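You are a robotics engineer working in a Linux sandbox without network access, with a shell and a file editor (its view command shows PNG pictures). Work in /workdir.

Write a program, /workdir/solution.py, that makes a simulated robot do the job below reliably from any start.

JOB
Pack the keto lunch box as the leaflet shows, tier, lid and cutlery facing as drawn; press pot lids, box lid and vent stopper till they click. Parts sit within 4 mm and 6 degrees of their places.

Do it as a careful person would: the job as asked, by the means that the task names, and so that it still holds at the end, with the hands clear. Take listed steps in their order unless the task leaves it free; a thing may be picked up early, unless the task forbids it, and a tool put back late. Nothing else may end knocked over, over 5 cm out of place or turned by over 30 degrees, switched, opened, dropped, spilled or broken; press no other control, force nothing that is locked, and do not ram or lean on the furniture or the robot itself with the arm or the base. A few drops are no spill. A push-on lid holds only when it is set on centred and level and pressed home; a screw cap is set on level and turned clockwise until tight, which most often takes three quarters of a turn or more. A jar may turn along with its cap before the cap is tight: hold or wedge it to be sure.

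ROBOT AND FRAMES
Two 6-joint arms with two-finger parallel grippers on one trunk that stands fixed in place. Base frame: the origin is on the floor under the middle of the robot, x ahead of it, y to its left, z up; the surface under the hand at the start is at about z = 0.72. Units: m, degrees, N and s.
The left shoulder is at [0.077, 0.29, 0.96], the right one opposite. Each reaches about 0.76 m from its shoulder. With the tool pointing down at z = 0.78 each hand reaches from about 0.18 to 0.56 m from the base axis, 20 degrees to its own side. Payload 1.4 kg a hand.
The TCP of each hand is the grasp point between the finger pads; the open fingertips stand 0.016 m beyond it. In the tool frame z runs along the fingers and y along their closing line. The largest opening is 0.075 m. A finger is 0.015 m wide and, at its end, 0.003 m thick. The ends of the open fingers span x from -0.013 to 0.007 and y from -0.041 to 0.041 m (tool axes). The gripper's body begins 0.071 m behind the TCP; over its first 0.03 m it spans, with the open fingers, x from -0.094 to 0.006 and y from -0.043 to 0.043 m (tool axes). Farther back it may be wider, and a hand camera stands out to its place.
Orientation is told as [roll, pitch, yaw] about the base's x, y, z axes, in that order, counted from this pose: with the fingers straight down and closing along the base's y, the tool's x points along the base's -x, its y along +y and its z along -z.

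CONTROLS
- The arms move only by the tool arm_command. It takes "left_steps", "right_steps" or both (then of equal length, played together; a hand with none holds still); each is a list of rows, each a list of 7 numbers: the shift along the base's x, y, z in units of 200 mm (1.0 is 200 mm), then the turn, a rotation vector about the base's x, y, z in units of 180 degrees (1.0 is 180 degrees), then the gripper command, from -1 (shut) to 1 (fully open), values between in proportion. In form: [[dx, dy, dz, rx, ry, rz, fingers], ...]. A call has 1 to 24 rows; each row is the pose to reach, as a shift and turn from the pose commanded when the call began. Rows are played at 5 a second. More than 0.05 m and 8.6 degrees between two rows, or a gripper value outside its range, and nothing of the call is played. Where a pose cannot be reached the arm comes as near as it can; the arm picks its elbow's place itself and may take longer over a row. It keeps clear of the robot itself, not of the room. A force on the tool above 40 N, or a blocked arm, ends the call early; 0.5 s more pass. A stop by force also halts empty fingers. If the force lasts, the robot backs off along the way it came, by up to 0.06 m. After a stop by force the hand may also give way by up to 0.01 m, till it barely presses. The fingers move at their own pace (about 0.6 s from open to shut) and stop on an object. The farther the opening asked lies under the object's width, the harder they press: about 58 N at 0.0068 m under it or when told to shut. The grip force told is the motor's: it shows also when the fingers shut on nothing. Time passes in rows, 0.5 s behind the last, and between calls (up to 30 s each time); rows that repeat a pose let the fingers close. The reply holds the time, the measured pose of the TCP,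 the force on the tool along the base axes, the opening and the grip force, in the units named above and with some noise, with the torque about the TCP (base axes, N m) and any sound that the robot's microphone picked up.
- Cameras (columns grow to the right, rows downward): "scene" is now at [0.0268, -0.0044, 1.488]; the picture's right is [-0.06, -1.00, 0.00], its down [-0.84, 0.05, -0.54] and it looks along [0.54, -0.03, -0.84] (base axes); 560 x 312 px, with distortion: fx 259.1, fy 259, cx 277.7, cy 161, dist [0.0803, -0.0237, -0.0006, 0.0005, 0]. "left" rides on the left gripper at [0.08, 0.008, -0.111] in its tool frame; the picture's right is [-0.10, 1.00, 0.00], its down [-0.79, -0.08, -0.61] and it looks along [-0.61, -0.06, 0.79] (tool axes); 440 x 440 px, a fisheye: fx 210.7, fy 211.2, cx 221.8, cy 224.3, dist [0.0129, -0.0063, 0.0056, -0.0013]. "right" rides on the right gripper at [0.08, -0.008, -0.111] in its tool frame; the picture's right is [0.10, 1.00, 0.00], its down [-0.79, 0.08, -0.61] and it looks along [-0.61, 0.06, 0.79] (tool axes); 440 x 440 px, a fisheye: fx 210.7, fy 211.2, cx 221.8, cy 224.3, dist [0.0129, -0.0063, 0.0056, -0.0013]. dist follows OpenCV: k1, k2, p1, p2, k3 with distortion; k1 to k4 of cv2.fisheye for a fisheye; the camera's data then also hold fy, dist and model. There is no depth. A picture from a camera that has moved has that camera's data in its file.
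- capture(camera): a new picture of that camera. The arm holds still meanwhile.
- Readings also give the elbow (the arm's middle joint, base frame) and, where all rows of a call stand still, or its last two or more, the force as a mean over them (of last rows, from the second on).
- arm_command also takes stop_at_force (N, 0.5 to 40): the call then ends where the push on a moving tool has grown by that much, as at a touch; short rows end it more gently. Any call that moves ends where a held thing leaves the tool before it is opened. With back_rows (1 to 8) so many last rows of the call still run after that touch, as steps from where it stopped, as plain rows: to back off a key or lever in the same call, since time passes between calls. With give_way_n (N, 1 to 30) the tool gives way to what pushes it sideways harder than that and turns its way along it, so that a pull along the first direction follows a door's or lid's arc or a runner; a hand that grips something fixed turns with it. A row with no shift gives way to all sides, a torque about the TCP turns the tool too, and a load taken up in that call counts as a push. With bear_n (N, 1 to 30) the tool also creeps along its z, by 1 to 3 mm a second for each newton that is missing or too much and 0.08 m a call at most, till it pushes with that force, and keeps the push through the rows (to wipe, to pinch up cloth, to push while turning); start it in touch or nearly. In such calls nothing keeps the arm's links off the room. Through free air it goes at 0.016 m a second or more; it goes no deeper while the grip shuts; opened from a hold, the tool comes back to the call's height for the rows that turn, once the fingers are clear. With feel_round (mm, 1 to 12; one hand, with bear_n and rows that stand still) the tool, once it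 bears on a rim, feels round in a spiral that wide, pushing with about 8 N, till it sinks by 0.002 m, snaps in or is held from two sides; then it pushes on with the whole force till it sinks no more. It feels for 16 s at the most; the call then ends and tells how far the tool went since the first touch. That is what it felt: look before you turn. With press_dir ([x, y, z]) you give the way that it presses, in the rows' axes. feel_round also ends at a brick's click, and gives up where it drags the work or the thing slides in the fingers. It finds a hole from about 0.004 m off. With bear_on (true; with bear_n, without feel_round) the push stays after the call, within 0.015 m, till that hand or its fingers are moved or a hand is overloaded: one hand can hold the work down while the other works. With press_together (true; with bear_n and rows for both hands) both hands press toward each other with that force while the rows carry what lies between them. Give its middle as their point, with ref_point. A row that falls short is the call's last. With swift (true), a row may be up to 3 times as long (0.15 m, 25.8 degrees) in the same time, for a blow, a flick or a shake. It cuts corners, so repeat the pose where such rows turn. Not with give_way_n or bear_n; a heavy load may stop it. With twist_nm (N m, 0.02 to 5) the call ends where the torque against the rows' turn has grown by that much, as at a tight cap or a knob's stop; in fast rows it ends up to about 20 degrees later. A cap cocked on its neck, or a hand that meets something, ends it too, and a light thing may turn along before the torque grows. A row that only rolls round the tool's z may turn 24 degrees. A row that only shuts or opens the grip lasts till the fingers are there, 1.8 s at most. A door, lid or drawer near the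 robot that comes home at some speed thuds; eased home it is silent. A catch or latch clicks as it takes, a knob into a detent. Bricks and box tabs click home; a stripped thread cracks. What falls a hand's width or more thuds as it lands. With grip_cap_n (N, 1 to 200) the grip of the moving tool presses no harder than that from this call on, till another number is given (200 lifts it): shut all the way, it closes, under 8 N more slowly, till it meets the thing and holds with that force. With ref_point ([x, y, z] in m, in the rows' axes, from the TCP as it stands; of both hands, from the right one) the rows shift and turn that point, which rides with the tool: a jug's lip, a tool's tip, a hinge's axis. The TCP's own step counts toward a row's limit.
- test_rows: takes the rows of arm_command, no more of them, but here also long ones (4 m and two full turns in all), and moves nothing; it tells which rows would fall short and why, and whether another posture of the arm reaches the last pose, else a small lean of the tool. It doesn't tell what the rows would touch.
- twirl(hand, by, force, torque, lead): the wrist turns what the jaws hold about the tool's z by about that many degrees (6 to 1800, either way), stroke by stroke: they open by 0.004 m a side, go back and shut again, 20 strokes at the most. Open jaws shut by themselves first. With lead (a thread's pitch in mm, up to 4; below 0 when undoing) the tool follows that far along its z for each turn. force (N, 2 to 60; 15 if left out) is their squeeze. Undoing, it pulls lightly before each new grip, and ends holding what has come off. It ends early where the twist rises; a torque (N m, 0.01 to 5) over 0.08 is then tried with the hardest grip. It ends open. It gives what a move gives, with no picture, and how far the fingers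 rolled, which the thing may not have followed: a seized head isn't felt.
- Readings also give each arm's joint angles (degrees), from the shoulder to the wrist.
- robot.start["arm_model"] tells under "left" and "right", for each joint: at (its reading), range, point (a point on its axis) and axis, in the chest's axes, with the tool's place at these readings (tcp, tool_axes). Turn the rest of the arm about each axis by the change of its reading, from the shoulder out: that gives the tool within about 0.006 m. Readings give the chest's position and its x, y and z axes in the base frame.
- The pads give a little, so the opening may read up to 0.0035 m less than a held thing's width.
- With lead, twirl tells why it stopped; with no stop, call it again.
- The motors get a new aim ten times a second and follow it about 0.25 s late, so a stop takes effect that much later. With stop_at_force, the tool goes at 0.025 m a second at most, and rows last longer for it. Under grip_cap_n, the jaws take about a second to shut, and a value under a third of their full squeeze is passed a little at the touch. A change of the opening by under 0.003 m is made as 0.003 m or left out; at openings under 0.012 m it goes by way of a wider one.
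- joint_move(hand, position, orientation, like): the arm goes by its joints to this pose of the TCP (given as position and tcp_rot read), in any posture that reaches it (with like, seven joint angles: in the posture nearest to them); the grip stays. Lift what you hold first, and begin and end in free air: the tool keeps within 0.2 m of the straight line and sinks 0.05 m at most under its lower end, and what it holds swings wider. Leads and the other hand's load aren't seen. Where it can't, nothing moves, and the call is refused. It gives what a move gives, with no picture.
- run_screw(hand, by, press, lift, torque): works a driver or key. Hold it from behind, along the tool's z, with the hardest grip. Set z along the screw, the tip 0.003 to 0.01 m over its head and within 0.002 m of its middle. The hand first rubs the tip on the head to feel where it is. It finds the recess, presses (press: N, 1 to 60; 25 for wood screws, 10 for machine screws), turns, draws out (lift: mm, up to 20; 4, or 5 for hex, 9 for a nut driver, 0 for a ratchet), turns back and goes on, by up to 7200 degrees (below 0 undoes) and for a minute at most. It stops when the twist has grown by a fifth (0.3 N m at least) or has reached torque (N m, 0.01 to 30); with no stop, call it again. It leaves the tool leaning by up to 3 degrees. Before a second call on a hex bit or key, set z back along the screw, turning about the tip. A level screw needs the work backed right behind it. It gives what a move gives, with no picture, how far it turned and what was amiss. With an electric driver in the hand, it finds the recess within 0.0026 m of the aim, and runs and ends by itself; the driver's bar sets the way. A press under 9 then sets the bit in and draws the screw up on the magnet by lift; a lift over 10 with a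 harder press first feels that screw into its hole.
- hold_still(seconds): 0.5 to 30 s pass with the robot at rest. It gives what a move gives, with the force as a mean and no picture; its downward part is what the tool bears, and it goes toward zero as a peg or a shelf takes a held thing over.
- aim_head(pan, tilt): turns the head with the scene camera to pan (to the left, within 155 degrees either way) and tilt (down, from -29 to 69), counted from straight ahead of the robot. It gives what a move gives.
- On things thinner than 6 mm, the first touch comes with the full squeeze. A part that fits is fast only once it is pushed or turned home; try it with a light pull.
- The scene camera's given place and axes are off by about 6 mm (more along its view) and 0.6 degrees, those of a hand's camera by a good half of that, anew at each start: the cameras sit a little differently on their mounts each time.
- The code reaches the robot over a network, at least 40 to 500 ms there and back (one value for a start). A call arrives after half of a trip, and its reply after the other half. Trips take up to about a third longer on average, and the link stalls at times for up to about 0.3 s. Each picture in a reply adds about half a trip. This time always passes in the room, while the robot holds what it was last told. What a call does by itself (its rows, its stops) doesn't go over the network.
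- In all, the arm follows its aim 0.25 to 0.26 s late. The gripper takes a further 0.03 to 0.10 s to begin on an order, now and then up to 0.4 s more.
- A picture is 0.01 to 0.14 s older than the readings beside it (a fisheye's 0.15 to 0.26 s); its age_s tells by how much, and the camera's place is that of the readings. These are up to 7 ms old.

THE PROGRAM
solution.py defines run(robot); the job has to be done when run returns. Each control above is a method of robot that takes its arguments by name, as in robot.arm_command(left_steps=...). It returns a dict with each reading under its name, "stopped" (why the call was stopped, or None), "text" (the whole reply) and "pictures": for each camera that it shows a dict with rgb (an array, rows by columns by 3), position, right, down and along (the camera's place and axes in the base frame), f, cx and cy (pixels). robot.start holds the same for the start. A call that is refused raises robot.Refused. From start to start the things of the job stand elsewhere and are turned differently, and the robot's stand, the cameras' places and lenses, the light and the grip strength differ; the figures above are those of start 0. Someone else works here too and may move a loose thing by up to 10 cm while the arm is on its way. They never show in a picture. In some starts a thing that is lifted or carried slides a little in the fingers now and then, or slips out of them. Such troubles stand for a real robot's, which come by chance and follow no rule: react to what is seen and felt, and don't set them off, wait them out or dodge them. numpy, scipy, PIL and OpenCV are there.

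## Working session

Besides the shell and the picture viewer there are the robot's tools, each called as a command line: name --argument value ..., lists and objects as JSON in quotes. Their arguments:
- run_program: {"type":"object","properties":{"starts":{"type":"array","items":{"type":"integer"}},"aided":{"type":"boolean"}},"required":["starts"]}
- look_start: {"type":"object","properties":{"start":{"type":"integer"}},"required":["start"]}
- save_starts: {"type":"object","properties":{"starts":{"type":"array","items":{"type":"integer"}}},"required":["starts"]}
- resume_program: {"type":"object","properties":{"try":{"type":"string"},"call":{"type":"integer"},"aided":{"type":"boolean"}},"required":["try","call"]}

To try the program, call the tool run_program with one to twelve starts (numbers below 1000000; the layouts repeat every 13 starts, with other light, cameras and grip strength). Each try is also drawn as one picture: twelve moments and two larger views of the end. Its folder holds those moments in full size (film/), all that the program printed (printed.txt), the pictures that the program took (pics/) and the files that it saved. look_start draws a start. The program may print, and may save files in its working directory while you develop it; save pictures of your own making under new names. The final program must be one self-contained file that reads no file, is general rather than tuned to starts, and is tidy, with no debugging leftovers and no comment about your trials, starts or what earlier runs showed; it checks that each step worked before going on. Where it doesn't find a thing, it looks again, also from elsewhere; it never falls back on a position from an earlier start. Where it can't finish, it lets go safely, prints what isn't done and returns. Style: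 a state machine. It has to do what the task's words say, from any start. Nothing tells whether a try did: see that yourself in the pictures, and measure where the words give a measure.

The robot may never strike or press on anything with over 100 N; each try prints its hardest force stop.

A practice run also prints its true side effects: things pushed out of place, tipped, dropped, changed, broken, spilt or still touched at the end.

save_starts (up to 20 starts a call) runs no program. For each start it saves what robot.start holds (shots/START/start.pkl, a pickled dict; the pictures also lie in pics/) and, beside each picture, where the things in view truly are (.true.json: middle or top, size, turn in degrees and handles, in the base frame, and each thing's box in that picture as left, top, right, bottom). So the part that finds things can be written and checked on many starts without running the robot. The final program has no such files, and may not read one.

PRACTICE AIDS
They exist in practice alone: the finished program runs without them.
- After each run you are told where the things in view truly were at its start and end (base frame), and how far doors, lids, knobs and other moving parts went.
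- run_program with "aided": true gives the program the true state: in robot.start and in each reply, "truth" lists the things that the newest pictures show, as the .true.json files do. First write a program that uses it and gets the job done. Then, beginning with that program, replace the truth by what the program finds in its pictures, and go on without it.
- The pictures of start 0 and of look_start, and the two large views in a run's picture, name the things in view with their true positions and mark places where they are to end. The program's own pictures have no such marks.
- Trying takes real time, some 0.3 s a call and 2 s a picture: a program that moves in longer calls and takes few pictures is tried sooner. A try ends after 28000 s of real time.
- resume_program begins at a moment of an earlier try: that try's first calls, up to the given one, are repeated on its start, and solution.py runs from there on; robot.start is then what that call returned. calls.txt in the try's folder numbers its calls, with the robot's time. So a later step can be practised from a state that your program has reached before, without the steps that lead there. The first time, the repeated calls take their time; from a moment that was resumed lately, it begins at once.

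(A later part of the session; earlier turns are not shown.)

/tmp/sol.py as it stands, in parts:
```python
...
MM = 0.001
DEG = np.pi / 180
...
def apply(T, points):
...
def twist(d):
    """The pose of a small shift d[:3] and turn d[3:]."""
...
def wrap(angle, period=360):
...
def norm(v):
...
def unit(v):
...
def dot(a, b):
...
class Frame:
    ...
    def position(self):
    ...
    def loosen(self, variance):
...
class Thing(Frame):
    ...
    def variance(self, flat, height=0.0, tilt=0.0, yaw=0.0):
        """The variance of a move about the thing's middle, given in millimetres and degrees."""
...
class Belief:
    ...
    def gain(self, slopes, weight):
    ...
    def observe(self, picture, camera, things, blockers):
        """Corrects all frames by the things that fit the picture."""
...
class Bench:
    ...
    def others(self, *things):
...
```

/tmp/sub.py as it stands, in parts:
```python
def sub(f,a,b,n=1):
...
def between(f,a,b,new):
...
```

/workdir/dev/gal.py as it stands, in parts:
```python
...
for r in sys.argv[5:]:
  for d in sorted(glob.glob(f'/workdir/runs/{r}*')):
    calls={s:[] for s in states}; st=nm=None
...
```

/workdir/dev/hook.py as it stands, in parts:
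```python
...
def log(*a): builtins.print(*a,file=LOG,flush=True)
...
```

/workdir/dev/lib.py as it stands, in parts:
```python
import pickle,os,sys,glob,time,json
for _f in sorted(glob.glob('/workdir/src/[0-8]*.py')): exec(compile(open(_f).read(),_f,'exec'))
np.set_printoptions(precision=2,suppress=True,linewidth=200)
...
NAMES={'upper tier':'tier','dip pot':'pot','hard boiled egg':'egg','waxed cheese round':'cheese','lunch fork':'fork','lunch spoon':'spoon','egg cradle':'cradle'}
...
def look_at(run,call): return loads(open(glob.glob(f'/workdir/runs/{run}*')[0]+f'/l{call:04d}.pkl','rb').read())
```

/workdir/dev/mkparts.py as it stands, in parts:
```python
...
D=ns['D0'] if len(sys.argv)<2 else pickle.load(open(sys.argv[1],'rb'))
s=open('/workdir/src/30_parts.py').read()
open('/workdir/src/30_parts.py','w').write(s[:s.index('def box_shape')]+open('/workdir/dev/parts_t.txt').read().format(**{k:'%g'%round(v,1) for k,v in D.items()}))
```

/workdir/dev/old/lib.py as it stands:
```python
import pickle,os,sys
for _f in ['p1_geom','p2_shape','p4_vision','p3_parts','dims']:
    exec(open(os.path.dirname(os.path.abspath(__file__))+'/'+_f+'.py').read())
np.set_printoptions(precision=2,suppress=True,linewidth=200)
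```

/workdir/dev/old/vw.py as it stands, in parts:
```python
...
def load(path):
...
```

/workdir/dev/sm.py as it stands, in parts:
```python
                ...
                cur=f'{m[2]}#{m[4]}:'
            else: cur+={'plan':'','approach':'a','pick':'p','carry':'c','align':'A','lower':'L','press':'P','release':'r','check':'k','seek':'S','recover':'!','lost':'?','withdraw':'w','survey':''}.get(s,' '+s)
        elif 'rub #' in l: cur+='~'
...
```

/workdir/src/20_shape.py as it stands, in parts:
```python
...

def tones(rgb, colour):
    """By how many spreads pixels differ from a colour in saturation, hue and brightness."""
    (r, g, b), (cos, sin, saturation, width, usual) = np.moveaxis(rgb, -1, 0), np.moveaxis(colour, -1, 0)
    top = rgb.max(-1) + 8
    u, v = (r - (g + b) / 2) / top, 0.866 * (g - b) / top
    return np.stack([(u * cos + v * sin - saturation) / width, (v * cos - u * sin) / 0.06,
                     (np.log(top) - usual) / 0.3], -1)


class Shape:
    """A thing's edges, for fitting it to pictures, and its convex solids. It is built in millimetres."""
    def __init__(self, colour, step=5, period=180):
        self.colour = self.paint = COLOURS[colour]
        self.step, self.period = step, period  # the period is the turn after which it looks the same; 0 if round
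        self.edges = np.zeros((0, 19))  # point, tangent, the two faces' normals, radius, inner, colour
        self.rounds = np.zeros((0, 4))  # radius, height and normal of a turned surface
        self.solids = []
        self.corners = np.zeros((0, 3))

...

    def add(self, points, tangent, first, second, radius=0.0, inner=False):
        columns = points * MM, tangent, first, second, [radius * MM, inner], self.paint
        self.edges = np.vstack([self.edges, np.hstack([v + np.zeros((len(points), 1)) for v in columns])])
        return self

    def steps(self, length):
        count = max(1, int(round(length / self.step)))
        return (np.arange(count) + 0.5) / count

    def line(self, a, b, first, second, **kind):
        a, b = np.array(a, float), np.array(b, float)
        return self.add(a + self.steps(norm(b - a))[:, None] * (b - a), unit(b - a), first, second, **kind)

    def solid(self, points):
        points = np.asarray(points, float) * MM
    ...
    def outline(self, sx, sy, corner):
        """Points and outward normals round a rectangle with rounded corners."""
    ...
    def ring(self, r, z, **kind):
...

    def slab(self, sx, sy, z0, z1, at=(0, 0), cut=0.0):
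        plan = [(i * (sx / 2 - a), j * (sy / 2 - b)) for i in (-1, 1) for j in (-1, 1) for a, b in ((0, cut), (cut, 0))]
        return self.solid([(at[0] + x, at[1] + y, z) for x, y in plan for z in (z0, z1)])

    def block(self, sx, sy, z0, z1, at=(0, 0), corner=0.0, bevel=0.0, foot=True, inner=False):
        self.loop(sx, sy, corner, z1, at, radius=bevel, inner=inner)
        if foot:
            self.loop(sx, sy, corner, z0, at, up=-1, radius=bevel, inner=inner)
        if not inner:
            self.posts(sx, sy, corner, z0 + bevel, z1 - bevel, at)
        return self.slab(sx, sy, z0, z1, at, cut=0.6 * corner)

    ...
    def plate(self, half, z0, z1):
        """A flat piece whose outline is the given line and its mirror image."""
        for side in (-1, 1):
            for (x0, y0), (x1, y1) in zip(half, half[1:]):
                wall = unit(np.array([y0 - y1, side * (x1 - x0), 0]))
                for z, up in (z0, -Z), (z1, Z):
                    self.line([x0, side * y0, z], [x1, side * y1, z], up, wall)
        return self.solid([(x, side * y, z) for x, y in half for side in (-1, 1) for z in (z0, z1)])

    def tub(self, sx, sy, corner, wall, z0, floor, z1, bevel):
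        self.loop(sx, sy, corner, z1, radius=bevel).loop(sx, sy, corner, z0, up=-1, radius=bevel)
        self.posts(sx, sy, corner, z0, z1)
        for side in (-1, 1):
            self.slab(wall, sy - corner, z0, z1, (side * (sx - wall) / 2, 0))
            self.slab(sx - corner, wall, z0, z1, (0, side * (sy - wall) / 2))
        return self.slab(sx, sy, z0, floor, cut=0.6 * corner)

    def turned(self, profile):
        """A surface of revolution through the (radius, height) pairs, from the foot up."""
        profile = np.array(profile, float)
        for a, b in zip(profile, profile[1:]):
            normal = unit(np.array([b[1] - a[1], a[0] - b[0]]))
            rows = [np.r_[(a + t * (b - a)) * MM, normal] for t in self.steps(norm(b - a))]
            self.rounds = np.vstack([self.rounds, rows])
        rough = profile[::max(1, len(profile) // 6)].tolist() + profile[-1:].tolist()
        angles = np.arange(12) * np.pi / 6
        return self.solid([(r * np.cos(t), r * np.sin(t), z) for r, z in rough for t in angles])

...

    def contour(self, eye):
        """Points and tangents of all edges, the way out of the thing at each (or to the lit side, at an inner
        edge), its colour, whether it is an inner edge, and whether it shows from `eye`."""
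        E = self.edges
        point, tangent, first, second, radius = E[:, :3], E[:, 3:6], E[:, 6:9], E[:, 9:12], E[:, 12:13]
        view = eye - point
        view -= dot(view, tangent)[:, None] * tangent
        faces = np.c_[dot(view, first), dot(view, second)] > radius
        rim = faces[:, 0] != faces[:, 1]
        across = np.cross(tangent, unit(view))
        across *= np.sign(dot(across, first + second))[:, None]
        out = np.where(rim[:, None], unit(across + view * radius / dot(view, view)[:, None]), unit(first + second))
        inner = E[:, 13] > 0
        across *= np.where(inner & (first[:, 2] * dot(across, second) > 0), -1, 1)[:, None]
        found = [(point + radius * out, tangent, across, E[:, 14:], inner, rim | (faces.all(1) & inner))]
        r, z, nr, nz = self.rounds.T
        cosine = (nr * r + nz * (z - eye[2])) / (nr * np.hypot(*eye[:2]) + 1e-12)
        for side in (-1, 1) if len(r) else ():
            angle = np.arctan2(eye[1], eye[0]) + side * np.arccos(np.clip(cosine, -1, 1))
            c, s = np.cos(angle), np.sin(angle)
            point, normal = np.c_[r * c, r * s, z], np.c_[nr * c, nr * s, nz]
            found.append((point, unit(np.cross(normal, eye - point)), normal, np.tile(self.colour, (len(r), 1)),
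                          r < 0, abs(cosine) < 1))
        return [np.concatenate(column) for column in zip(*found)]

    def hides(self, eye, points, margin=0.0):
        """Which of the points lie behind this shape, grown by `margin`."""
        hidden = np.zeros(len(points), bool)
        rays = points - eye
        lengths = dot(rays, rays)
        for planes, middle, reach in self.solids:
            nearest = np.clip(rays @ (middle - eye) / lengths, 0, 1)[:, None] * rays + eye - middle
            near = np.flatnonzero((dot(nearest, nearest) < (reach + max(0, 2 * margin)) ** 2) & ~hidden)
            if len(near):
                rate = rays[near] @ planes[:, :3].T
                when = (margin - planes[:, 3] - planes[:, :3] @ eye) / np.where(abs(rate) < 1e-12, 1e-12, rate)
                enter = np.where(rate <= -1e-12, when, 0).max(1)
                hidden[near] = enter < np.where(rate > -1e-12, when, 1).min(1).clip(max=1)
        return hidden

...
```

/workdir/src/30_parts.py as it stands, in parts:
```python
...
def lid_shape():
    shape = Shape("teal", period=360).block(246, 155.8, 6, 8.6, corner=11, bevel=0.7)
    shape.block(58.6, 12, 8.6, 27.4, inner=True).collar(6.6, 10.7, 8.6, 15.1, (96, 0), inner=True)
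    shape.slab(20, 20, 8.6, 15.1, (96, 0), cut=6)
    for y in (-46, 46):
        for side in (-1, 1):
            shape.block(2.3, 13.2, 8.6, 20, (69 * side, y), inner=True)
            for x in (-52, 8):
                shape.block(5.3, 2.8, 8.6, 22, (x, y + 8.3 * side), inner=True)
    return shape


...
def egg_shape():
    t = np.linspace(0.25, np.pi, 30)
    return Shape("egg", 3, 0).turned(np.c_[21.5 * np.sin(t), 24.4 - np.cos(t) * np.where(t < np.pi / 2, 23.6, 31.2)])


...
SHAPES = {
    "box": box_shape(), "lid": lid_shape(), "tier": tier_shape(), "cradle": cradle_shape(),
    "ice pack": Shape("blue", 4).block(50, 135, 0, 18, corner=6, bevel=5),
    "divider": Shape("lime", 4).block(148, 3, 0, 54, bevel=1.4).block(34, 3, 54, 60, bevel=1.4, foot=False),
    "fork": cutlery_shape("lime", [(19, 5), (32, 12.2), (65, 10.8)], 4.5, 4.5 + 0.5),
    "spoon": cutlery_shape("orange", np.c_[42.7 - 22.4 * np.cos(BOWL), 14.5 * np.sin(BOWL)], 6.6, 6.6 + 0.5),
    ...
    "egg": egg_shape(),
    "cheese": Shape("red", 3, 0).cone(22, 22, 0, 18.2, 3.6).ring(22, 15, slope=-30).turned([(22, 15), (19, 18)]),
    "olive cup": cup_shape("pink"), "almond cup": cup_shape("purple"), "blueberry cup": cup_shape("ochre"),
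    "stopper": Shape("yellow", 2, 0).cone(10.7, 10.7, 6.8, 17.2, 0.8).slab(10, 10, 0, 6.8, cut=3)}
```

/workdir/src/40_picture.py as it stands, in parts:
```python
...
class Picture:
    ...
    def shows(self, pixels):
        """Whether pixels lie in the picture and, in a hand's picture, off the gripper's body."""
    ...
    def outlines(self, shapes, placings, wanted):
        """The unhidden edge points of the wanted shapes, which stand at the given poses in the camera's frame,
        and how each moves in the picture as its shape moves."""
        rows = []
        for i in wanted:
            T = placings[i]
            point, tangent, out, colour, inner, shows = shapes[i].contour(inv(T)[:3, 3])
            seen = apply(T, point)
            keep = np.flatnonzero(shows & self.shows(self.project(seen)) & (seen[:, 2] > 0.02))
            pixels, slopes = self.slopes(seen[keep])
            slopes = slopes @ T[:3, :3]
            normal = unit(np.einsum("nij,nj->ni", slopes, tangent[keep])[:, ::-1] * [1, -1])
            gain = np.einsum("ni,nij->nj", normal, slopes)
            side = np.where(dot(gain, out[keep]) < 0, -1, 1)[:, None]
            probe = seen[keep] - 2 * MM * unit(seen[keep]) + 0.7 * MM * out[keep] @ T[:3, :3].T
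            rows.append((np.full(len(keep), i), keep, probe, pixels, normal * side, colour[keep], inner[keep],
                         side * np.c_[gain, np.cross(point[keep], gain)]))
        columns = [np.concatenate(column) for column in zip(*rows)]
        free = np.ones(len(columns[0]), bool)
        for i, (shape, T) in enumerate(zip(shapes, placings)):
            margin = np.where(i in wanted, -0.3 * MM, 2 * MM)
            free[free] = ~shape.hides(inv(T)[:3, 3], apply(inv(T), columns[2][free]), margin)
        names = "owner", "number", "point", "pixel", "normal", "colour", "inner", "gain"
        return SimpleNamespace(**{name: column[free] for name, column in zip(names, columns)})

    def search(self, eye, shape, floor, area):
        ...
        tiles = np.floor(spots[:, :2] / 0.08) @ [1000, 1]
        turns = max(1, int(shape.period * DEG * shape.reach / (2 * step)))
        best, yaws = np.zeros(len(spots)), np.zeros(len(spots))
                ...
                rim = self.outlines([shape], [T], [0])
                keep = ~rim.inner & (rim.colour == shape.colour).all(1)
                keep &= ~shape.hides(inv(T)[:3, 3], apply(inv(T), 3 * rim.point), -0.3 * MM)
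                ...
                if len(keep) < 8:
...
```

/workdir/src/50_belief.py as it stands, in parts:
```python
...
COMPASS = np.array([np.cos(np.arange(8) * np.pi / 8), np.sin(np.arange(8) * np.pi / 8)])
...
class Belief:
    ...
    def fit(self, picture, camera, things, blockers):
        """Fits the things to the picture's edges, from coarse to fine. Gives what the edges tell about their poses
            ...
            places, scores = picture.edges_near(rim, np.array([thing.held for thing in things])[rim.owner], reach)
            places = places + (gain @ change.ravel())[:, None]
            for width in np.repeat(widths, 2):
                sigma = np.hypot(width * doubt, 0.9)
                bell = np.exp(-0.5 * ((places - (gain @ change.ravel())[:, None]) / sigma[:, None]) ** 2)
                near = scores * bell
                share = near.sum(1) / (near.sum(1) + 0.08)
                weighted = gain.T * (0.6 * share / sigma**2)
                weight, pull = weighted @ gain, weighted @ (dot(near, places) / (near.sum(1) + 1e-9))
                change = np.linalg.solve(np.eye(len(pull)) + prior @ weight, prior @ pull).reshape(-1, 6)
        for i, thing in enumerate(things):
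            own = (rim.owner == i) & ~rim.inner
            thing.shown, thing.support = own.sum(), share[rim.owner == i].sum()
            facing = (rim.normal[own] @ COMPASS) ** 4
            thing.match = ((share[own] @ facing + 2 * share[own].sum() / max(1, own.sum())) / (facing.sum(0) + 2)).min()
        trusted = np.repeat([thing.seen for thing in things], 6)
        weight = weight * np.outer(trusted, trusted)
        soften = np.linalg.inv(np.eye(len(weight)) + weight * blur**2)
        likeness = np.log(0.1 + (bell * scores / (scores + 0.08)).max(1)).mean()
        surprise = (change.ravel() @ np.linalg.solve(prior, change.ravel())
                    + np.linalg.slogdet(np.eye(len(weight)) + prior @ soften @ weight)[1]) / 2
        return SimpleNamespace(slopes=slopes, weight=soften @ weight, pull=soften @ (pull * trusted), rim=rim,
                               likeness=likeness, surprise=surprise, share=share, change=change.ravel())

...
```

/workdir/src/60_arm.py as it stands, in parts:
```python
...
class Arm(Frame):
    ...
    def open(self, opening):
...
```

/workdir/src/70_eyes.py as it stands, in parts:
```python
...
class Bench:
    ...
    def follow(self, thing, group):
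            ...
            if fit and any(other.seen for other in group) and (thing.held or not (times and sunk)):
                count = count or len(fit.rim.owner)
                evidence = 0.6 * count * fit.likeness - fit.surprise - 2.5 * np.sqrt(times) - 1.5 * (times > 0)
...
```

View /workdir/v/a.png

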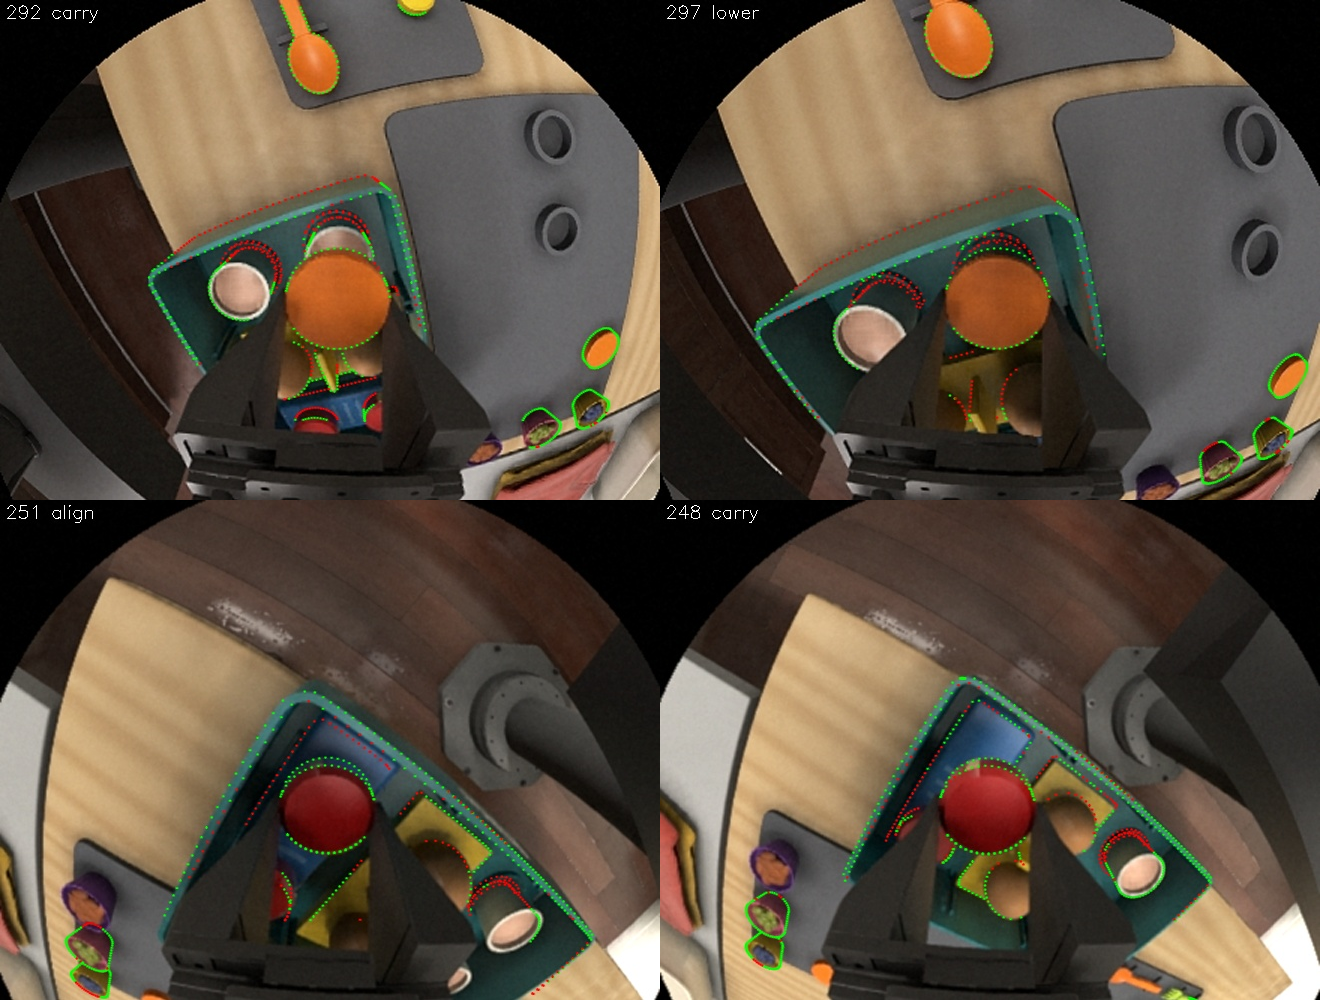

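```bash
cd /workdir && cp -r src /tmp/src_bak4 && cat /tmp/sub.py && cat > /tmp/e1.py <<'E'
exec(open('/tmp/sub.py').read())
f='src/20_shape.py'
sub(f,'''np.zeros((0, 19))  # point, tangent, the two faces' normals, radius, inner, colour''',
 '''np.zeros((0, 20))  # point, tangent, the two faces' normals, radius, inner, wall, colour''')
between(f,'    def add(self, points','    def steps(','''    def add(self, points, tangent, first, second, radius=0.0, inner=False):
        """Adds edge points. One at the foot of a wall gets the number of the point over it: in poor light only one
        of the two shows."""
        count, E = len(points), self.edges
        wall = np.arange(len(E), len(E) + count)
        if np.all(first == -Z) and not inner:
            tops = np.flatnonzero(E[:, 8] == 1)
            turned = norm((second + 0 * points)[:, None] - E[tops, 9:12])
            wall = tops[(norm(points[:, None, :2] * MM - E[tops, :2]) + 0.02 * turned).argmin(1)]
        columns = points * MM, tangent, first, second, [radius * MM, inner], wall[:, None], self.paint
        self.edges = np.vstack([E, np.hstack([v + np.zeros((count, 1)) for v in columns])])
        return self

''')
between(f,'    def slab(self','    def block(','''    def slab(self, sx, sy, z0, z1, at=(0, 0), corner=0.0, bevel=0.0):
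        cut, edge = 0.6 * corner, 0.6 * bevel * (bevel > 1.5)
        return self.solid([(at[0] + i * (sx / 2 - a - inset), at[1] + j * (sy / 2 - b - inset), z)
                           for i in (-1, 1) for j in (-1, 1) for a, b in ((0, cut), (cut, 0))
                           for inset, z in ((edge, z0), (0, z0 + edge), (0, z1 - edge), (edge, z1))])

''')
sub(f,'return self.slab(sx, sy, z0, z1, at, cut=0.6 * corner)','return self.slab(sx, sy, z0, z1, at, corner, bevel)')
sub(f,'return self.slab(sx, sy, z0, floor, cut=0.6 * corner)','return self.slab(sx, sy, z0, floor, corner=corner)')
sub(f,'for z, up in (z0, -Z), (z1, Z):','for z, up in (z1, Z), (z0, -Z):')
between(f,'    def turned(self','    def contour(','''    def turned(self, profile, hull):
        """A surface of revolution through the (radius, height) pairs, from the foot up, and a solid likewise."""
        profile = np.array(profile, float)
        for a, b in zip(profile, profile[1:]):
            normal = unit(np.array([b[1] - a[1], a[0] - b[0]]))
            rows = [np.r_[(a + t * (b - a)) * MM, normal] for t in self.steps(norm(b - a))]
            self.rounds = np.vstack([self.rounds, rows])
        angles = np.arange(12) * np.pi / 6
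        return self.solid([(r * np.cos(t), r * np.sin(t), z) for r, z in hull for t in angles])

    def cone(self, r0, r1, z0, z1, bevel=0.0):
        slope, edge = (r0 - r1) / (z1 - z0), 0.6 * bevel * (bevel > 1.5)
        self.ring(r1, z1, slope=slope, radius=bevel).ring(r0, z0, up=-1, slope=slope, radius=bevel)
        hull = (r0 - edge, z0), (r0, z0 + edge), (r1, z1 - edge), (r1 - edge, z1)
        return self.turned([(r0, z0 + bevel), (r1, z1 - bevel)], hull)

''')
between(f,'    def contour(','    def hides(','''    def contour(self, eye):
        """Points and tangents of all edges, the way out of the thing at each (or to the lit side, at an inner
        edge), its colour, its wall's number, whether it is an inner edge, whether it is on the outline, and whether it
        shows from `eye`."""
        E = self.edges
        point, tangent, first, second, radius = E[:, :3], E[:, 3:6], E[:, 6:9], E[:, 9:12], E[:, 12:13]
        view = eye - point
        view -= dot(view, tangent)[:, None] * tangent
        faces = np.c_[dot(view, first), dot(view, second)] > radius
        rim, inner = faces[:, 0] != faces[:, 1], E[:, 13] > 0
        across = np.cross(tangent, unit(view))
        across *= np.sign(dot(across, np.where((rim | inner)[:, None], first + second, second)))[:, None]
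        out = np.where(rim[:, None], across + view * radius / dot(view, view)[:, None], CREASE * first + second)
        across *= np.where(inner & (first[:, 2] * dot(across, second) > 0), -1, 1)[:, None]
        found = [(point + radius * unit(out), tangent, across, E[:, 15:], E[:, 14].astype(int), inner, rim & ~inner,
                  rim | (faces.all(1) & (inner | (first[:, 2] == 1))))]
        r, z, nr, nz = self.rounds.T
        cosine = (nr * r + nz * (z - eye[2])) / (nr * np.hypot(*eye[:2]) + 1e-12)
        for side in (-1, 1) if len(r) else ():
            angle = np.arctan2(eye[1], eye[0]) + side * np.arccos(np.clip(cosine, -1, 1))
            c, s = np.cos(angle), np.sin(angle)
            point, normal = np.c_[r * c, r * s, z], np.c_[nr * c, nr * s, nz]
            found.append((point, unit(np.cross(normal, eye - point)), normal, np.tile(self.colour, (len(r), 1)),
                          len(E) + 2 * np.arange(len(r)) + (side > 0), r < 0, r > 0, abs(cosine) < 1))
        return [np.concatenate(column) for column in zip(*found)]

''')
sub(f,'def tones(','CREASE = 0.3\n\n\ndef tones(')
f='src/30_parts.py'
sub(f,'shape.slab(20, 20, 8.6, 15.1, (96, 0), cut=6)','shape.slab(20, 20, 8.6, 15.1, (96, 0), 10)')
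sub(f,'.slab(10, 10, 0, 6.8, cut=3)','.slab(10, 10, 0, 6.8, corner=5)')
sub(f,'''    return Shape("egg", 3, 0).turned(np.c_[21.5 * np.sin(t), 24.4 - np.cos(t) * np.where(t < np.pi / 2, 23.6, 31.2)])''',
'''    profile = np.c_[21.5 * np.sin(t), 24.4 - np.cos(t) * np.where(t < np.pi / 2, 23.6, 31.2)]
    return Shape("egg", 3, 0).turned(profile, [*profile[::5], profile[-1]])''')
sub(f,'.cone(22, 22, 0, 18.2, 3.6).ring(22, 15, slope=-30).turned([(22, 15), (19, 18)]),','.cone(22, 22, 0, 18.2, 3.6),')
f='src/40_picture.py'
sub(f,'point, tangent, out, colour, inner, shows = shapes','point, tangent, out, colour, wall, inner, outline, shows = shapes')
between(f,'            rows.append((np.full(len(keep), i)','        columns = [','''            rows.append((np.full(len(keep), i), 10000 * i + wall[keep], probe, pixels, normal * side, colour[keep],
                         inner[keep], outline[keep], side * np.c_[gain, np.cross(point[keep], gain)]))
''')
sub(f,'names = "owner", "number", "point", "pixel", "normal", "colour", "inner", "gain"','names = "owner", "wall", "point", "pixel", "normal", "colour", "inner", "outline", "gain"')
sub(f,'keep = ~rim.inner & (rim.colour','keep = rim.outline & (rim.colour')
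f='src/50_belief.py'
sub(f,'''            places = places + (gain @ change.ravel())[:, None]
''','''            places = places + (gain @ change.ravel())[:, None]
            wall = np.unique(rim.wall, return_inverse=True)[1]
''')
sub(f,'''                share = near.sum(1) / (near.sum(1) + 0.08)
''','''                total = np.bincount(wall, near.sum(1))
                share = near.sum(1) / (total[wall] + 0.08)
''')
between(f,'        for i, thing in enumerate(things):\n            own =','        trusted =','''        for i, thing in enumerate(things):
            own = (rim.owner == i) & rim.outline
            thing.shown, thing.support = own.sum(), share[rim.owner == i].sum()
            fitted, facing = (total / (total + 0.08))[wall[own]], (rim.normal[own] @ COMPASS) ** 4
            thing.match = ((fitted @ facing + 2 * fitted.sum() / max(1, own.sum())) / (facing.sum(0) + 2)).min()
''')
sub(f,'''        likeness = np.log(0.1 + (bell * scores / (scores + 0.08)).max(1)).mean()
''','''        best = np.zeros(len(total))
        np.maximum.at(best, wall, (bell * scores / (scores + 0.08)).max(1))
        likeness = np.log(0.1 + best).mean()
''')
sub(f,'likeness=likeness, surprise=surprise,','count=len(best), likeness=likeness, surprise=surprise,')
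sub('src/70_eyes.py','count = count or len(fit.rim.owner)','count = count or fit.count')
E
python3 /tmp/e1.py && grep -n "number" src/*.py dev/hook.py dev/lib.py dev/mock.py | head; cd dev && python3 -c "
from lib import *
for n,s in SHAPES.items(): print(n,len(s.edges),len(s.solids),[len(p[0]) for p in s.solids][:3],s.low*1e3,s.high*1e3)"
```

```text
def sub(f,a,b,n=1):
    f='/workdir/'+f; s=open(f).read(); assert a in s,(f,a); open(f,'w').write(s.replace(a,b) if n==0 else s.replace(a,b,n))
def between(f,a,b,new):
    f='/workdir/'+f; s=open(f).read(); i=s.index(a); j=s.index(b,i) if b else len(s); open(f,'w').write(s[:i]+new+s[j:])
src/20_shape.py:41:        """Adds edge points. One at the foot of a wall gets the number of the point over it: in poor light only one
src/20_shape.py:157:        edge), its colour, its wall's number, whether it is an inner edge, whether it is on the outline, and whether it
src/65_steps.py:32:    """The steps in their order. A base is given by the number of its step; x runs to the right, y to the back."""
box 768 5 [6, 6, 6] [-122.75  -77.75    0.  ] [122.75  77.75  71.6 ]
lid 540 15 [10, 6, 10] [-123.   -77.9    6. ] [123.   77.9  27.4]
tier 680 5 [6, 6, 6] [-123.   -78.     5.6] [123.  78.  48.]
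cradle 318 2 [6, 6] [-33. -68.   0.] [33. 68. 48.]
ice pack 188 1 [26] [-25.  -67.5   0. ] [25.  67.5 18. ]
divider 226 2 [6, 6] [-74.   -1.5   0. ] [74.   1.5 60. ]
fork 184 2 [6, 8] [-64.4 -12.2   1. ] [65.  12.2  7.4]
spoon 180 2 [6, 33] [-64.4  -14.46   1.  ] [65.1  14.46  7.4 ]
pot 88 1 [14] [-22. -22.   0.] [22. 22. 40.]
pot lid 104 1 [14] [-24.6 -24.6   0. ] [24.6 24.6 10. ]
egg 0 1 [73] [-21.17 -21.17   1.53] [21.17 21.17 55.6 ]
cheese 96 1 [38] [-22. -22.   0.] [22.  22.  18.2]
olive cup 92 1 [14] [-26. -26.   0.] [26. 26. 28.]
almond cup 92 1 [14] [-26. -26.   0.] [26. 26. 28.]
blueberry cup 92 1 [14] [-26. -26.   0.] [26. 26. 28.]
stopper 64 2 [14, 10] [-10.7 -10.7   0. ] [10.7 10.7 17.2]
```

```bash
cd /workdir/dev && sed -i "s#glob.glob('/workdir/src/\[0-8\]\*.py')#glob.glob(os.environ.get('SRC','/workdir/src')+'/[0-8]*.py')#" lib.py && cat > reg.py <<'E'
from lib import *
# reg.py out stride runs... : scatter of free fits of things that stand still
import collections
R=collections.defaultdict(list); t0=time.time()
for r in sys.argv[3:]:
  run,lo,hi=(r.split(':')+[0,9999])[:3]
  for f in sorted(glob.glob(f'/workdir/runs/{run}/l*.pkl'))[::int(sys.argv[2])]:
    c=int(f[-8:-4])
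    if not int(lo)<=c<=int(hi): continue
    J,state,truth=look_at(run,c); b=J.bench
    if state in('survey','seek') or b.camera is b.head: continue
    T=[t for t in b.known if t is not J.thing]
    b.belief.observe(b.picture,b.camera,T,b.others(*T))
    for k,t in enumerate(b.things):
        if not t.known or norm(t.position-b.camera.position)>.3: continue
        V=t.freedom if t.held else t.variance(2,.01,.01,1)
        t.loosen(V); fit=b.belief.fit(b.picture,b.camera,[t],b.others(t)); 
        if t.shown>=25:
            d=np.zeros(6)
            if fit and t.seen: d=b.belief.gain(fit.slopes,fit.weight)[t.index]@fit.pull
            L=t.local@twist(d); ctx='held' if t.held else 'packed' if t.packed else 'loose' if t is not J.thing else state
            R[t.name,ctx].append((run,k,c,t.match,t.seen,(apply(L,t.shape.middle)-apply(t.local,t.shape.middle))*1e3,d[3:]/DEG))
        t.loosen(-V)
pickle.dump(dict(R),open(sys.argv[1],'wb')); print(time.time()-t0)
E
cat > reg2.py <<'E'
import pickle,sys,numpy as np
D=[pickle.load(open(f,'rb')) for f in sys.argv[1:]]
for k in sorted(D[0]):
    if k[1] not in('held','packed','loose') or len(D[0][k])<6: continue
    s='%-14s %-7s'%k
    for d in D:
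        v=d.get(k,[]); m=np.array([x[3] for x in v]); ok=[x for x in v if x[4]]
        e=np.array([np.linalg.norm(x[5]) for x in ok]); a=np.array([np.linalg.norm(x[6]) for x in ok])
        s+=' | n%3d seen%3.0f%% m%.2f/%.2f e%.2f/%.1f a%.1f'%(len(v),100*len(ok)/len(v),np.median(m),np.percentile(m,10),np.sqrt((e**2).mean()),e.max(),np.sqrt((a**2).mean()))
    print(s)
E
RUNS="021_start19:0:325 021_start22:0:312 021_start21:0:250 021_start25:0:363 020_start1 020_start2 020_start4"
(SRC=/tmp/src_bak4 OMP_NUM_THREADS=1 python3 reg.py /tmp/old.pkl 1 $RUNS &  OMP_NUM_THREADS=1 python3 reg.py /tmp/new.pkl 1 $RUNS; wait); python3 reg2.py /tmp/old.pkl /tmp/new.pkl
```

```text
108.37775373458862
113.93702864646912
almond cup     loose   | n 35 seen 71% m0.54/0.25 e0.36/0.8 a0.0 | n 35 seen 83% m0.64/0.31 e0.30/0.6 a0.0
blueberry cup  loose   | n 34 seen100% m0.81/0.64 e0.57/1.3 a0.0 | n 34 seen100% m0.84/0.64 e0.60/1.3 a0.0
box            held    | n 35 seen100% m0.77/0.73 e1.60/6.0 a0.7 | n 35 seen100% m0.84/0.81 e1.55/6.0 a0.7
box            packed  | n351 seen 93% m0.76/0.42 e0.71/7.0 a0.1 | n351 seen100% m0.81/0.70 e0.50/1.5 a0.1
cheese         held    | n 91 seen100% m0.72/0.68 e2.91/8.2 a3.2 | n 88 seen100% m0.79/0.75 e2.26/7.2 a2.5
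cheese         loose   | n152 seen100% m0.82/0.75 e0.32/0.8 a0.0 | n137 seen100% m0.89/0.82 e0.38/1.1 a0.0
cheese         packed  | n 57 seen 98% m0.69/0.49 e2.07/5.8 a0.1 | n 50 seen100% m0.83/0.56 e1.21/4.3 a0.1
cradle         held    | n 20 seen100% m0.87/0.82 e0.76/1.4 a0.3 | n 20 seen100% m0.88/0.85 e0.67/1.5 a0.3
cradle         loose   | n 25 seen100% m0.78/0.61 e1.69/5.2 a0.2 | n 25 seen100% m0.90/0.66 e0.37/0.7 a0.2
cradle         packed  | n174 seen 99% m0.65/0.53 e1.55/7.1 a0.2 | n175 seen 98% m0.63/0.51 e1.55/7.2 a0.2
divider        loose   | n 96 seen 97% m0.77/0.56 e0.88/2.4 a0.4 | n 96 seen 99% m0.80/0.61 e0.90/3.2 a0.4
egg            held    | n 19 seen100% m0.78/0.71 e1.62/6.4 a1.6 | n 19 seen100% m0.78/0.71 e1.61/6.4 a1.5
egg            loose   | n107 seen100% m0.88/0.75 e0.40/1.0 a0.0 | n107 seen100% m0.88/0.75 e0.46/1.1 a0.0
egg            packed  | n 49 seen100% m0.64/0.49 e1.60/5.0 a0.2 | n 49 seen 98% m0.66/0.48 e1.33/4.8 a0.2
fork           loose   | n 58 seen100% m0.89/0.84 e0.66/2.4 a0.4 | n 58 seen100% m0.92/0.88 e0.71/2.8 a0.3
ice pack       held    | n 25 seen100% m0.84/0.75 e1.62/3.2 a0.6 | n 25 seen100% m0.88/0.75 e1.70/3.2 a0.5
ice pack       loose   | n 45 seen100% m0.84/0.71 e2.82/6.6 a0.9 | n 46 seen100% m0.91/0.87 e1.20/2.0 a0.9
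ice pack       packed  | n152 seen 98% m0.71/0.45 e2.05/5.8 a0.6 | n174 seen 99% m0.72/0.52 e1.21/4.0 a0.6
lid            held    | n 26 seen100% m0.91/0.86 e0.67/2.5 a0.3 | n 26 seen100% m0.91/0.87 e0.67/2.5 a0.3
lid            loose   | n  8 seen100% m0.88/0.85 e0.46/1.0 a0.1 | n  8 seen100% m0.91/0.88 e0.44/1.0 a0.1
lid            packed  | n 16 seen100% m0.91/0.89 e0.16/0.3 a0.1 | n 16 seen100% m0.91/0.89 e0.25/0.5 a0.1
olive cup      loose   | n 36 seen100% m0.78/0.60 e0.46/0.9 a0.0 | n 37 seen100% m0.83/0.64 e0.53/1.0 a0.0
pot            held    | n 41 seen100% m0.79/0.72 e1.18/4.4 a2.4 | n 41 seen100% m0.81/0.75 e0.81/2.0 a1.0
pot            loose   | n102 seen100% m0.81/0.65 e0.37/1.2 a0.0 | n102 seen100% m0.88/0.82 e0.43/1.0 a0.0
pot            packed  | n153 seen100% m0.75/0.62 e0.45/1.3 a0.1 | n153 seen100% m0.74/0.60 e0.41/1.2 a0.1
pot lid        held    | n 46 seen100% m0.86/0.74 e2.40/4.2 a5.5 | n 47 seen100% m0.89/0.79 e1.69/3.3 a2.9
pot lid        loose   | n197 seen100% m0.81/0.71 e1.50/6.2 a0.0 | n197 seen100% m0.91/0.87 e0.73/2.0 a0.0
spoon          loose   | n113 seen100% m0.92/0.89 e0.59/2.0 a0.2 | n113 seen100% m0.93/0.92 e0.48/1.6 a0.1
stopper        loose   | n 56 seen100% m0.87/0.82 e0.44/1.1 a0.0 | n 55 seen100% m0.93/0.90 e0.48/1.1 a0.0
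tier           held    | n 20 seen100% m0.86/0.82 e1.65/5.0 a0.5 | n 20 seen100% m0.88/0.85 e1.62/5.0 a0.5
```

```bash
cd /workdir/dev && cat > reg3.py <<'E'
import pickle,sys,numpy as np
np.set_printoptions(precision=1,suppress=True)
D=pickle.load(open(sys.argv[1],'rb'))
for a in sys.argv[3:]:
    v=sorted(D[tuple(a.split(':'))],key=lambda x:-np.linalg.norm(x[5]))[:int(sys.argv[2])]
    print(a,' ; '.join(f'{x[0][:3]}_{x[0][9:]}:{x[2]} m{x[3]:.2f} {x[5]}{x[6]}' for x in v))
E
python3 reg3.py /tmp/new.pkl 7 cheese:held cradle:packed egg:held egg:packed cheese:packed 'ice pack:packed' 'pot lid:held' tier:held box:held 'ice pack:held'
```

```text
cheese:held 020_4:330 m0.90 [ 5.1 -0.3 -5. ][ 5.9  6.  -0. ] ; 020_4:328 m0.87 [ 5.1 -0.2 -4.8][ 5.2  5.3 -0. ] ; 020_4:239 m0.75 [ 1.8 -0.2 -6.5][-0.1 -4.3 -0. ] ; 020_4:360 m0.80 [ 3.8  0.  -5. ][ 3.9  0.5 -0. ] ; 020_4:268 m0.81 [ 3.6 -0.1  3.8][-0.1  0.1 -0. ] ; 020_4:204 m0.73 [ 1.5 -0.2 -4.7][ 0.6 -3.4 -0. ] ; 020_4:301 m0.78 [-4.   0.1  2.5][-4.1 -5.3  0. ]
cradle:packed 021_21:215 m0.49 [1.4 7.1 0. ][ 0.   0.  -0.1] ; 021_21:199 m0.58 [1.8 6.8 0. ][-0.   0.  -0.1] ; 021_21:201 m0.53 [1.7 6.7 0. ][-0. -0.  0.] ; 021_21:229 m0.85 [ 1.4  6.7 -0. ][-0.  -0.  -0.2] ; 021_21:222 m0.63 [ 1.1  6.4 -0. ][ 0.   0.  -0.1] ; 021_21:227 m0.48 [ 1.3  6.4 -0. ][ 0.  -0.  -0.3] ; 021_21:220 m0.60 [ 0.9  6.4 -0. ][ 0.   0.  -0.1]
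egg:held 021_25:165 m0.61 [-1.6 -0.1  6.2][ 0.2 -3.  -0. ] ; 021_21:187 m0.68 [-0.4  0.   1.1][-0.  -0.6 -0. ] ; 021_21:182 m0.77 [-1.   0.1  0.5][0.  0.3 0. ] ; 021_25:188 m0.88 [-0.3  0.   1. ][-0.2  0.8  0. ] ; 021_21:154 m0.73 [-0.6  0.1  0.5][0.1 0.4 0. ] ; 021_25:191 m0.81 [-0.1  0.   0.8][-0.1  0.6  0. ] ; 021_25:193 m0.72 [ 0.2 -0.   0.7][-0.1  0.3 -0. ]
egg:packed 021_21:201 m0.54 [0.3 4.8 0.1][-0.1 -0.  -0. ] ; 021_21:215 m0.61 [0.9 4.5 0.1][-0.1 -0.1  0. ] ; 021_21:231 m0.52 [-0.4  3.5  0. ][-0. -0.  0.] ; 021_21:227 m0.64 [0.3 2.6 0. ][-0.2 -0.1  0. ] ; 021_21:220 m0.69 [0.6 2.1 0.1][-0.3 -0.   0. ] ; 021_21:222 m0.69 [0.5 1.8 0.1][-0.3 -0.1  0. ] ; 021_21:220 m0.48 [-0.3  1.8  0. ][ 0.3  0.1 -0. ]
cheese:packed 020_4:341 m0.74 [-3.  3. -0.][-0.1 -0.2  0. ] ; 020_4:330 m0.76 [-3.5  2.3  0.1][-0.3  0.1  0. ] ; 020_4:371 m0.55 [-2.7  2.9 -0. ][-0.2 -0.3  0. ] ; 020_4:360 m0.69 [-3.3  1.9  0. ][-0.3  0.1  0. ] ; 020_4:350 m0.55 [ 0.6  0.3 -0. ][-0. -0.  0.] ; 020_4:319 m0.72 [-0.4  0.6  0. ][-0.  -0.1 -0. ] ; 020_4:315 m0.83 [-0.6  0.2  0. ][ 0.1  0.  -0. ]
ice pack:packed 020_4:294 m0.49 [-3.6  1.8  0. ][-0.   0.  -0.9] ; 021_19:325 m0.60 [ 3.5 -0.4  0.1][ 0.  -0.1  0.2] ; 021_25:363 m0.57 [ 3.3 -0.9  0. ][ 0.  -0.1  0.1] ; 021_25:331 m0.61 [ 3.2 -0.8  0. ][ 0.  -0.   0.3] ; 021_25:253 m0.76 [3.  0.  0.1][0.  0.7 0.5] ; 021_21:199 m0.79 [ 2.6 -0.  -0.1][ 0.   0.3 -0.1] ; 021_21:174 m0.83 [ 2.5 -0.4 -0.2][ 0.   0.3 -0.3]
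pot lid:held 021_19:316 m0.90 [ 2.6  0.2 -2.1][-0.6 -2.3  0. ] ; 021_25:344 m0.91 [ 2.9 -0.1 -0.9][-2.7 -6.3  0. ] ; 021_25:342 m0.93 [ 2.9 -0.1 -0.8][-3.8 -8.6  0. ] ; 021_19:273 m0.79 [ 1.7  0.1 -2.2][-0.  -0.2  0. ] ; 021_22:269 m0.82 [ 0.9 -0.  -2.3][ 0.1  0.5 -0. ] ; 021_19:278 m0.83 [ 1.1  0.  -2. ][0.1 0.4 0. ] ; 021_19:283 m0.77 [ 1.1  0.  -2. ][ 0. -0.  0.]
tier:held 020_2:54 m0.88 [0.1 0.  5. ][ 0.3 -1.2  0.1] ; 020_1:53 m0.80 [1.1 0.  3.8][ 0.4 -0.7  0.3] ; 020_2:49 m0.88 [ 1.9  0.1 -0.6][-0.4  0.1 -0.2] ; 020_2:57 m0.87 [0.1 0.1 1.3][-0.1 -0.  -0. ] ; 020_1:51 m0.83 [-0.2 -0.1  1. ][0.2 0.1 0.2] ; 020_2:59 m0.89 [0.1 0.1 0.9][-0.1  0.  -0. ] ; 020_1:56 m0.85 [ 0.2 -0.   0.9][ 0.  -0.1  0.1]
box:held 020_1:28 m0.90 [1.6 0.  5.7][ 1.4 -0.4 -0. ] ; 021_25:25 m0.84 [-2.9 -0.2 -2. ][ 0.6  0.5 -2.1] ; 021_25:34 m0.87 [-2.1 -0.1  1.9][-0.9  0.4 -1.5] ; 020_2:28 m0.81 [-0.5  0.1  1.3][ 0.2 -0.3 -0. ] ; 020_2:32 m0.83 [-0.5  0.1  1.3][ 0.1 -0.3  0. ] ; 020_2:25 m0.81 [-0.5  0.2  1.3][ 0.2 -0.3  0. ] ; 021_25:30 m0.88 [-1.2 -0.1  0.7][-0.4  0.2 -1.1]
ice pack:held 021_22:76 m0.87 [ 2.7 -0.  -1.6][ 0.4 -0.3 -0.2] ; 021_22:71 m0.88 [ 2.8  0.2 -1.3][ 0.6 -0.1 -0.4] ; 021_22:74 m0.91 [ 2.6 -0.  -1.6][ 0.8  0.1 -0.2] ; 020_4:50 m0.90 [ 2.5 -0.  -1.4][ 0.7 -0.2 -0.1] ; 020_4:52 m0.88 [ 2.5 -0.1 -1.4][ 0.5 -0.2 -0. ] ; 021_25:74 m0.91 [ 1.2 -0.  -1.8][ 0.2  0.  -0. ] ; 020_4:60 m0.76 [ 1.6  0.  -0.7][0.5 0.  0. ]
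```

```bash
cd /workdir/dev && cat > mv.py <<'E'
from lib import *
# mv.py RUN... : true moves of things that are not the step's thing
for r in sys.argv[1:]:
  for d in sorted(glob.glob(f'/workdir/runs/{r}*')):
    run=d.split('/')[-1]; last={}; out=[]
    for f in sorted(glob.glob(d+'/l*.pkl')):
        c=int(f[-8:-4]); J,state,truth=look_at(run,c)
        if not truth: continue
        for k,t in enumerate(J.bench.things):
            tr=[u for u in truth if NAMES.get(u['name'],u['name'])==t.name]
            if not tr or not t.known: continue
            u=min(tr,key=lambda u:norm(t.position[:2]-u['centre'][:2])); p=np.array(u['centre'])
            if norm(t.position[:2]-p[:2])>.03 and sum(x.name==t.name for x in J.bench.things)>1: continue
            if t is J.thing and state not in('approach','pick','seek'): last.pop(k,None); continue
            if k in last and (norm(p-last[k][0])>.0015 or abs(wrap(u['yaw']-last[k][1]))>2):
                out.append(f"{t.name}{'*'*t.packed} #{last[k][2]}-{c} {J.done}{state} {((p-last[k][0])*1e3).round().astype(int)} {wrap(u['yaw']-last[k][1]):.0f}".replace('  ',' '))
            last[k]=p,u['yaw'],c
    print(run,'; '.join(out[:14]))
E
python3 mv.py 021
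```

```text
021_start13 pot* #303-306 9lower [-1 0 0] -4; pot* #328-331 9carry [-9 4 54] 0; pot* #331-333 9carry [ 9 -3 7] 13; pot* #333-338 9align [ 0 -2 -51] 0; pot* #338-340 9align [2 0 1] 0; pot* #340-342 9lower [-1 1 -9] 0; pot* #342-344 9press [ 0 0 -2] 0; pot* #364-375 9seek [-5 2 4] -5
021_start14 
021_start17 
021_start18 cradle* #76-85 2seek [-2 1 0] -1; ice pack #93-95 2pick [-2 0 0] -1; ice pack #95-98 2pick [-2 -3 1] -7; cradle* #98-101 2carry [-2 2 0] -4; ice pack #126-129 2pick [-6 -2 1] -12; cradle* #129-132 2carry [1 8 0] -1; cradle* #140-142 2carry [-10  1  0] -3; cradle* #144-148 2align [ 6 -3 4] 2; cradle* #148-150 2lower [ 3 -2 4] 1; cradle* #150-155 2check [-3 0 -8] 0; cradle* #162-165 2carry [0 4 0] -1
021_start19 pot* #334-337 9carry [-9 4 53] -1; pot* #337-339 9carry [ 9 -1 7] 12; pot* #339-345 9align [ -1 -1 -51] 2; pot* #345-347 9align [ 3 -1 1] -1; pot* #347-349 9lower [ 0  0 -10] 0; pot* #374-377 9carry [-9 1 57] 0; pot* #377-379 9carry [ 9 -5 4] 12; pot* #379-383 9align [ 0  1 -52] 1; pot* #383-385 9align [-1 -1 -1] 0; pot* #385-387 9lower [ 2 1 -4] 1; pot* #387-390 9lower [-2 2 -1] 0; pot* #394-396 9press [ 0 0 -2] -1; pot* #416-419 9carry [-7 1 58] 0; pot* #419-421 9carry [ 7 -5 1] 12
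021_start21 cradle* #194-199 6check [ 7 -2 0] 0; egg* #194-199 6check [ 7 -2 -1] -5; cheese #205-210 7pick [1 1 1] 0
021_start22 pot* #320-323 9carry [-9 1 61] 0; pot* #323-325 9carry [10 -4 2] 1; pot* #325-329 9align [ 1  2 -52] 0; pot* #329-331 9lower [ 0 1 -8] 0; pot* #333-335 9press [-2 0 -2] -1; pot* #356-359 9carry [-11  0 59] 0; pot* #359-361 9carry [11 -4 3] 1; pot* #361-365 9align [ 1  1 -52] 0; pot* #365-367 9lower [ 1 1 -7] 0; pot* #367-369 9press [-1 1 -1] 0; pot* #369-371 9press [-1 0 -2] 0; pot* #392-395 9carry [-10  1 60] 0; pot* #395-397 9carry [11 -4 3] 1; pot* #397-400 9align [ 1  1 -52] 0
021_start25 cheese #211-216 7pick [1 1 1] 0; pot* #317-320 9lower [0 0 0] -3; pot* #348-350 9lower [0 2 1] 2; pot* #350-352 9press [ 1 -1 -1] 0; pot* #371-374 9carry [-7 1 57] 0; pot* #374-376 9carry [ 4 -5 3] 12; pot* #376-379 9align [ 1  1 -50] 1; pot* #381-383 9lower [ 2 1 -7] 0; pot* #389-391 9press [-1 -1 -2] 2; pot* #407-410 9carry [-5 1 55] 0; pot* #410-412 9carry [ 5 -1 3] 96; pot* #412-417 9align [ -1  2 -47] 0; pot* #417-419 9lower [ 2  1 -10] 0; pot* #419-421 9press [-1 0 -2] 0
```

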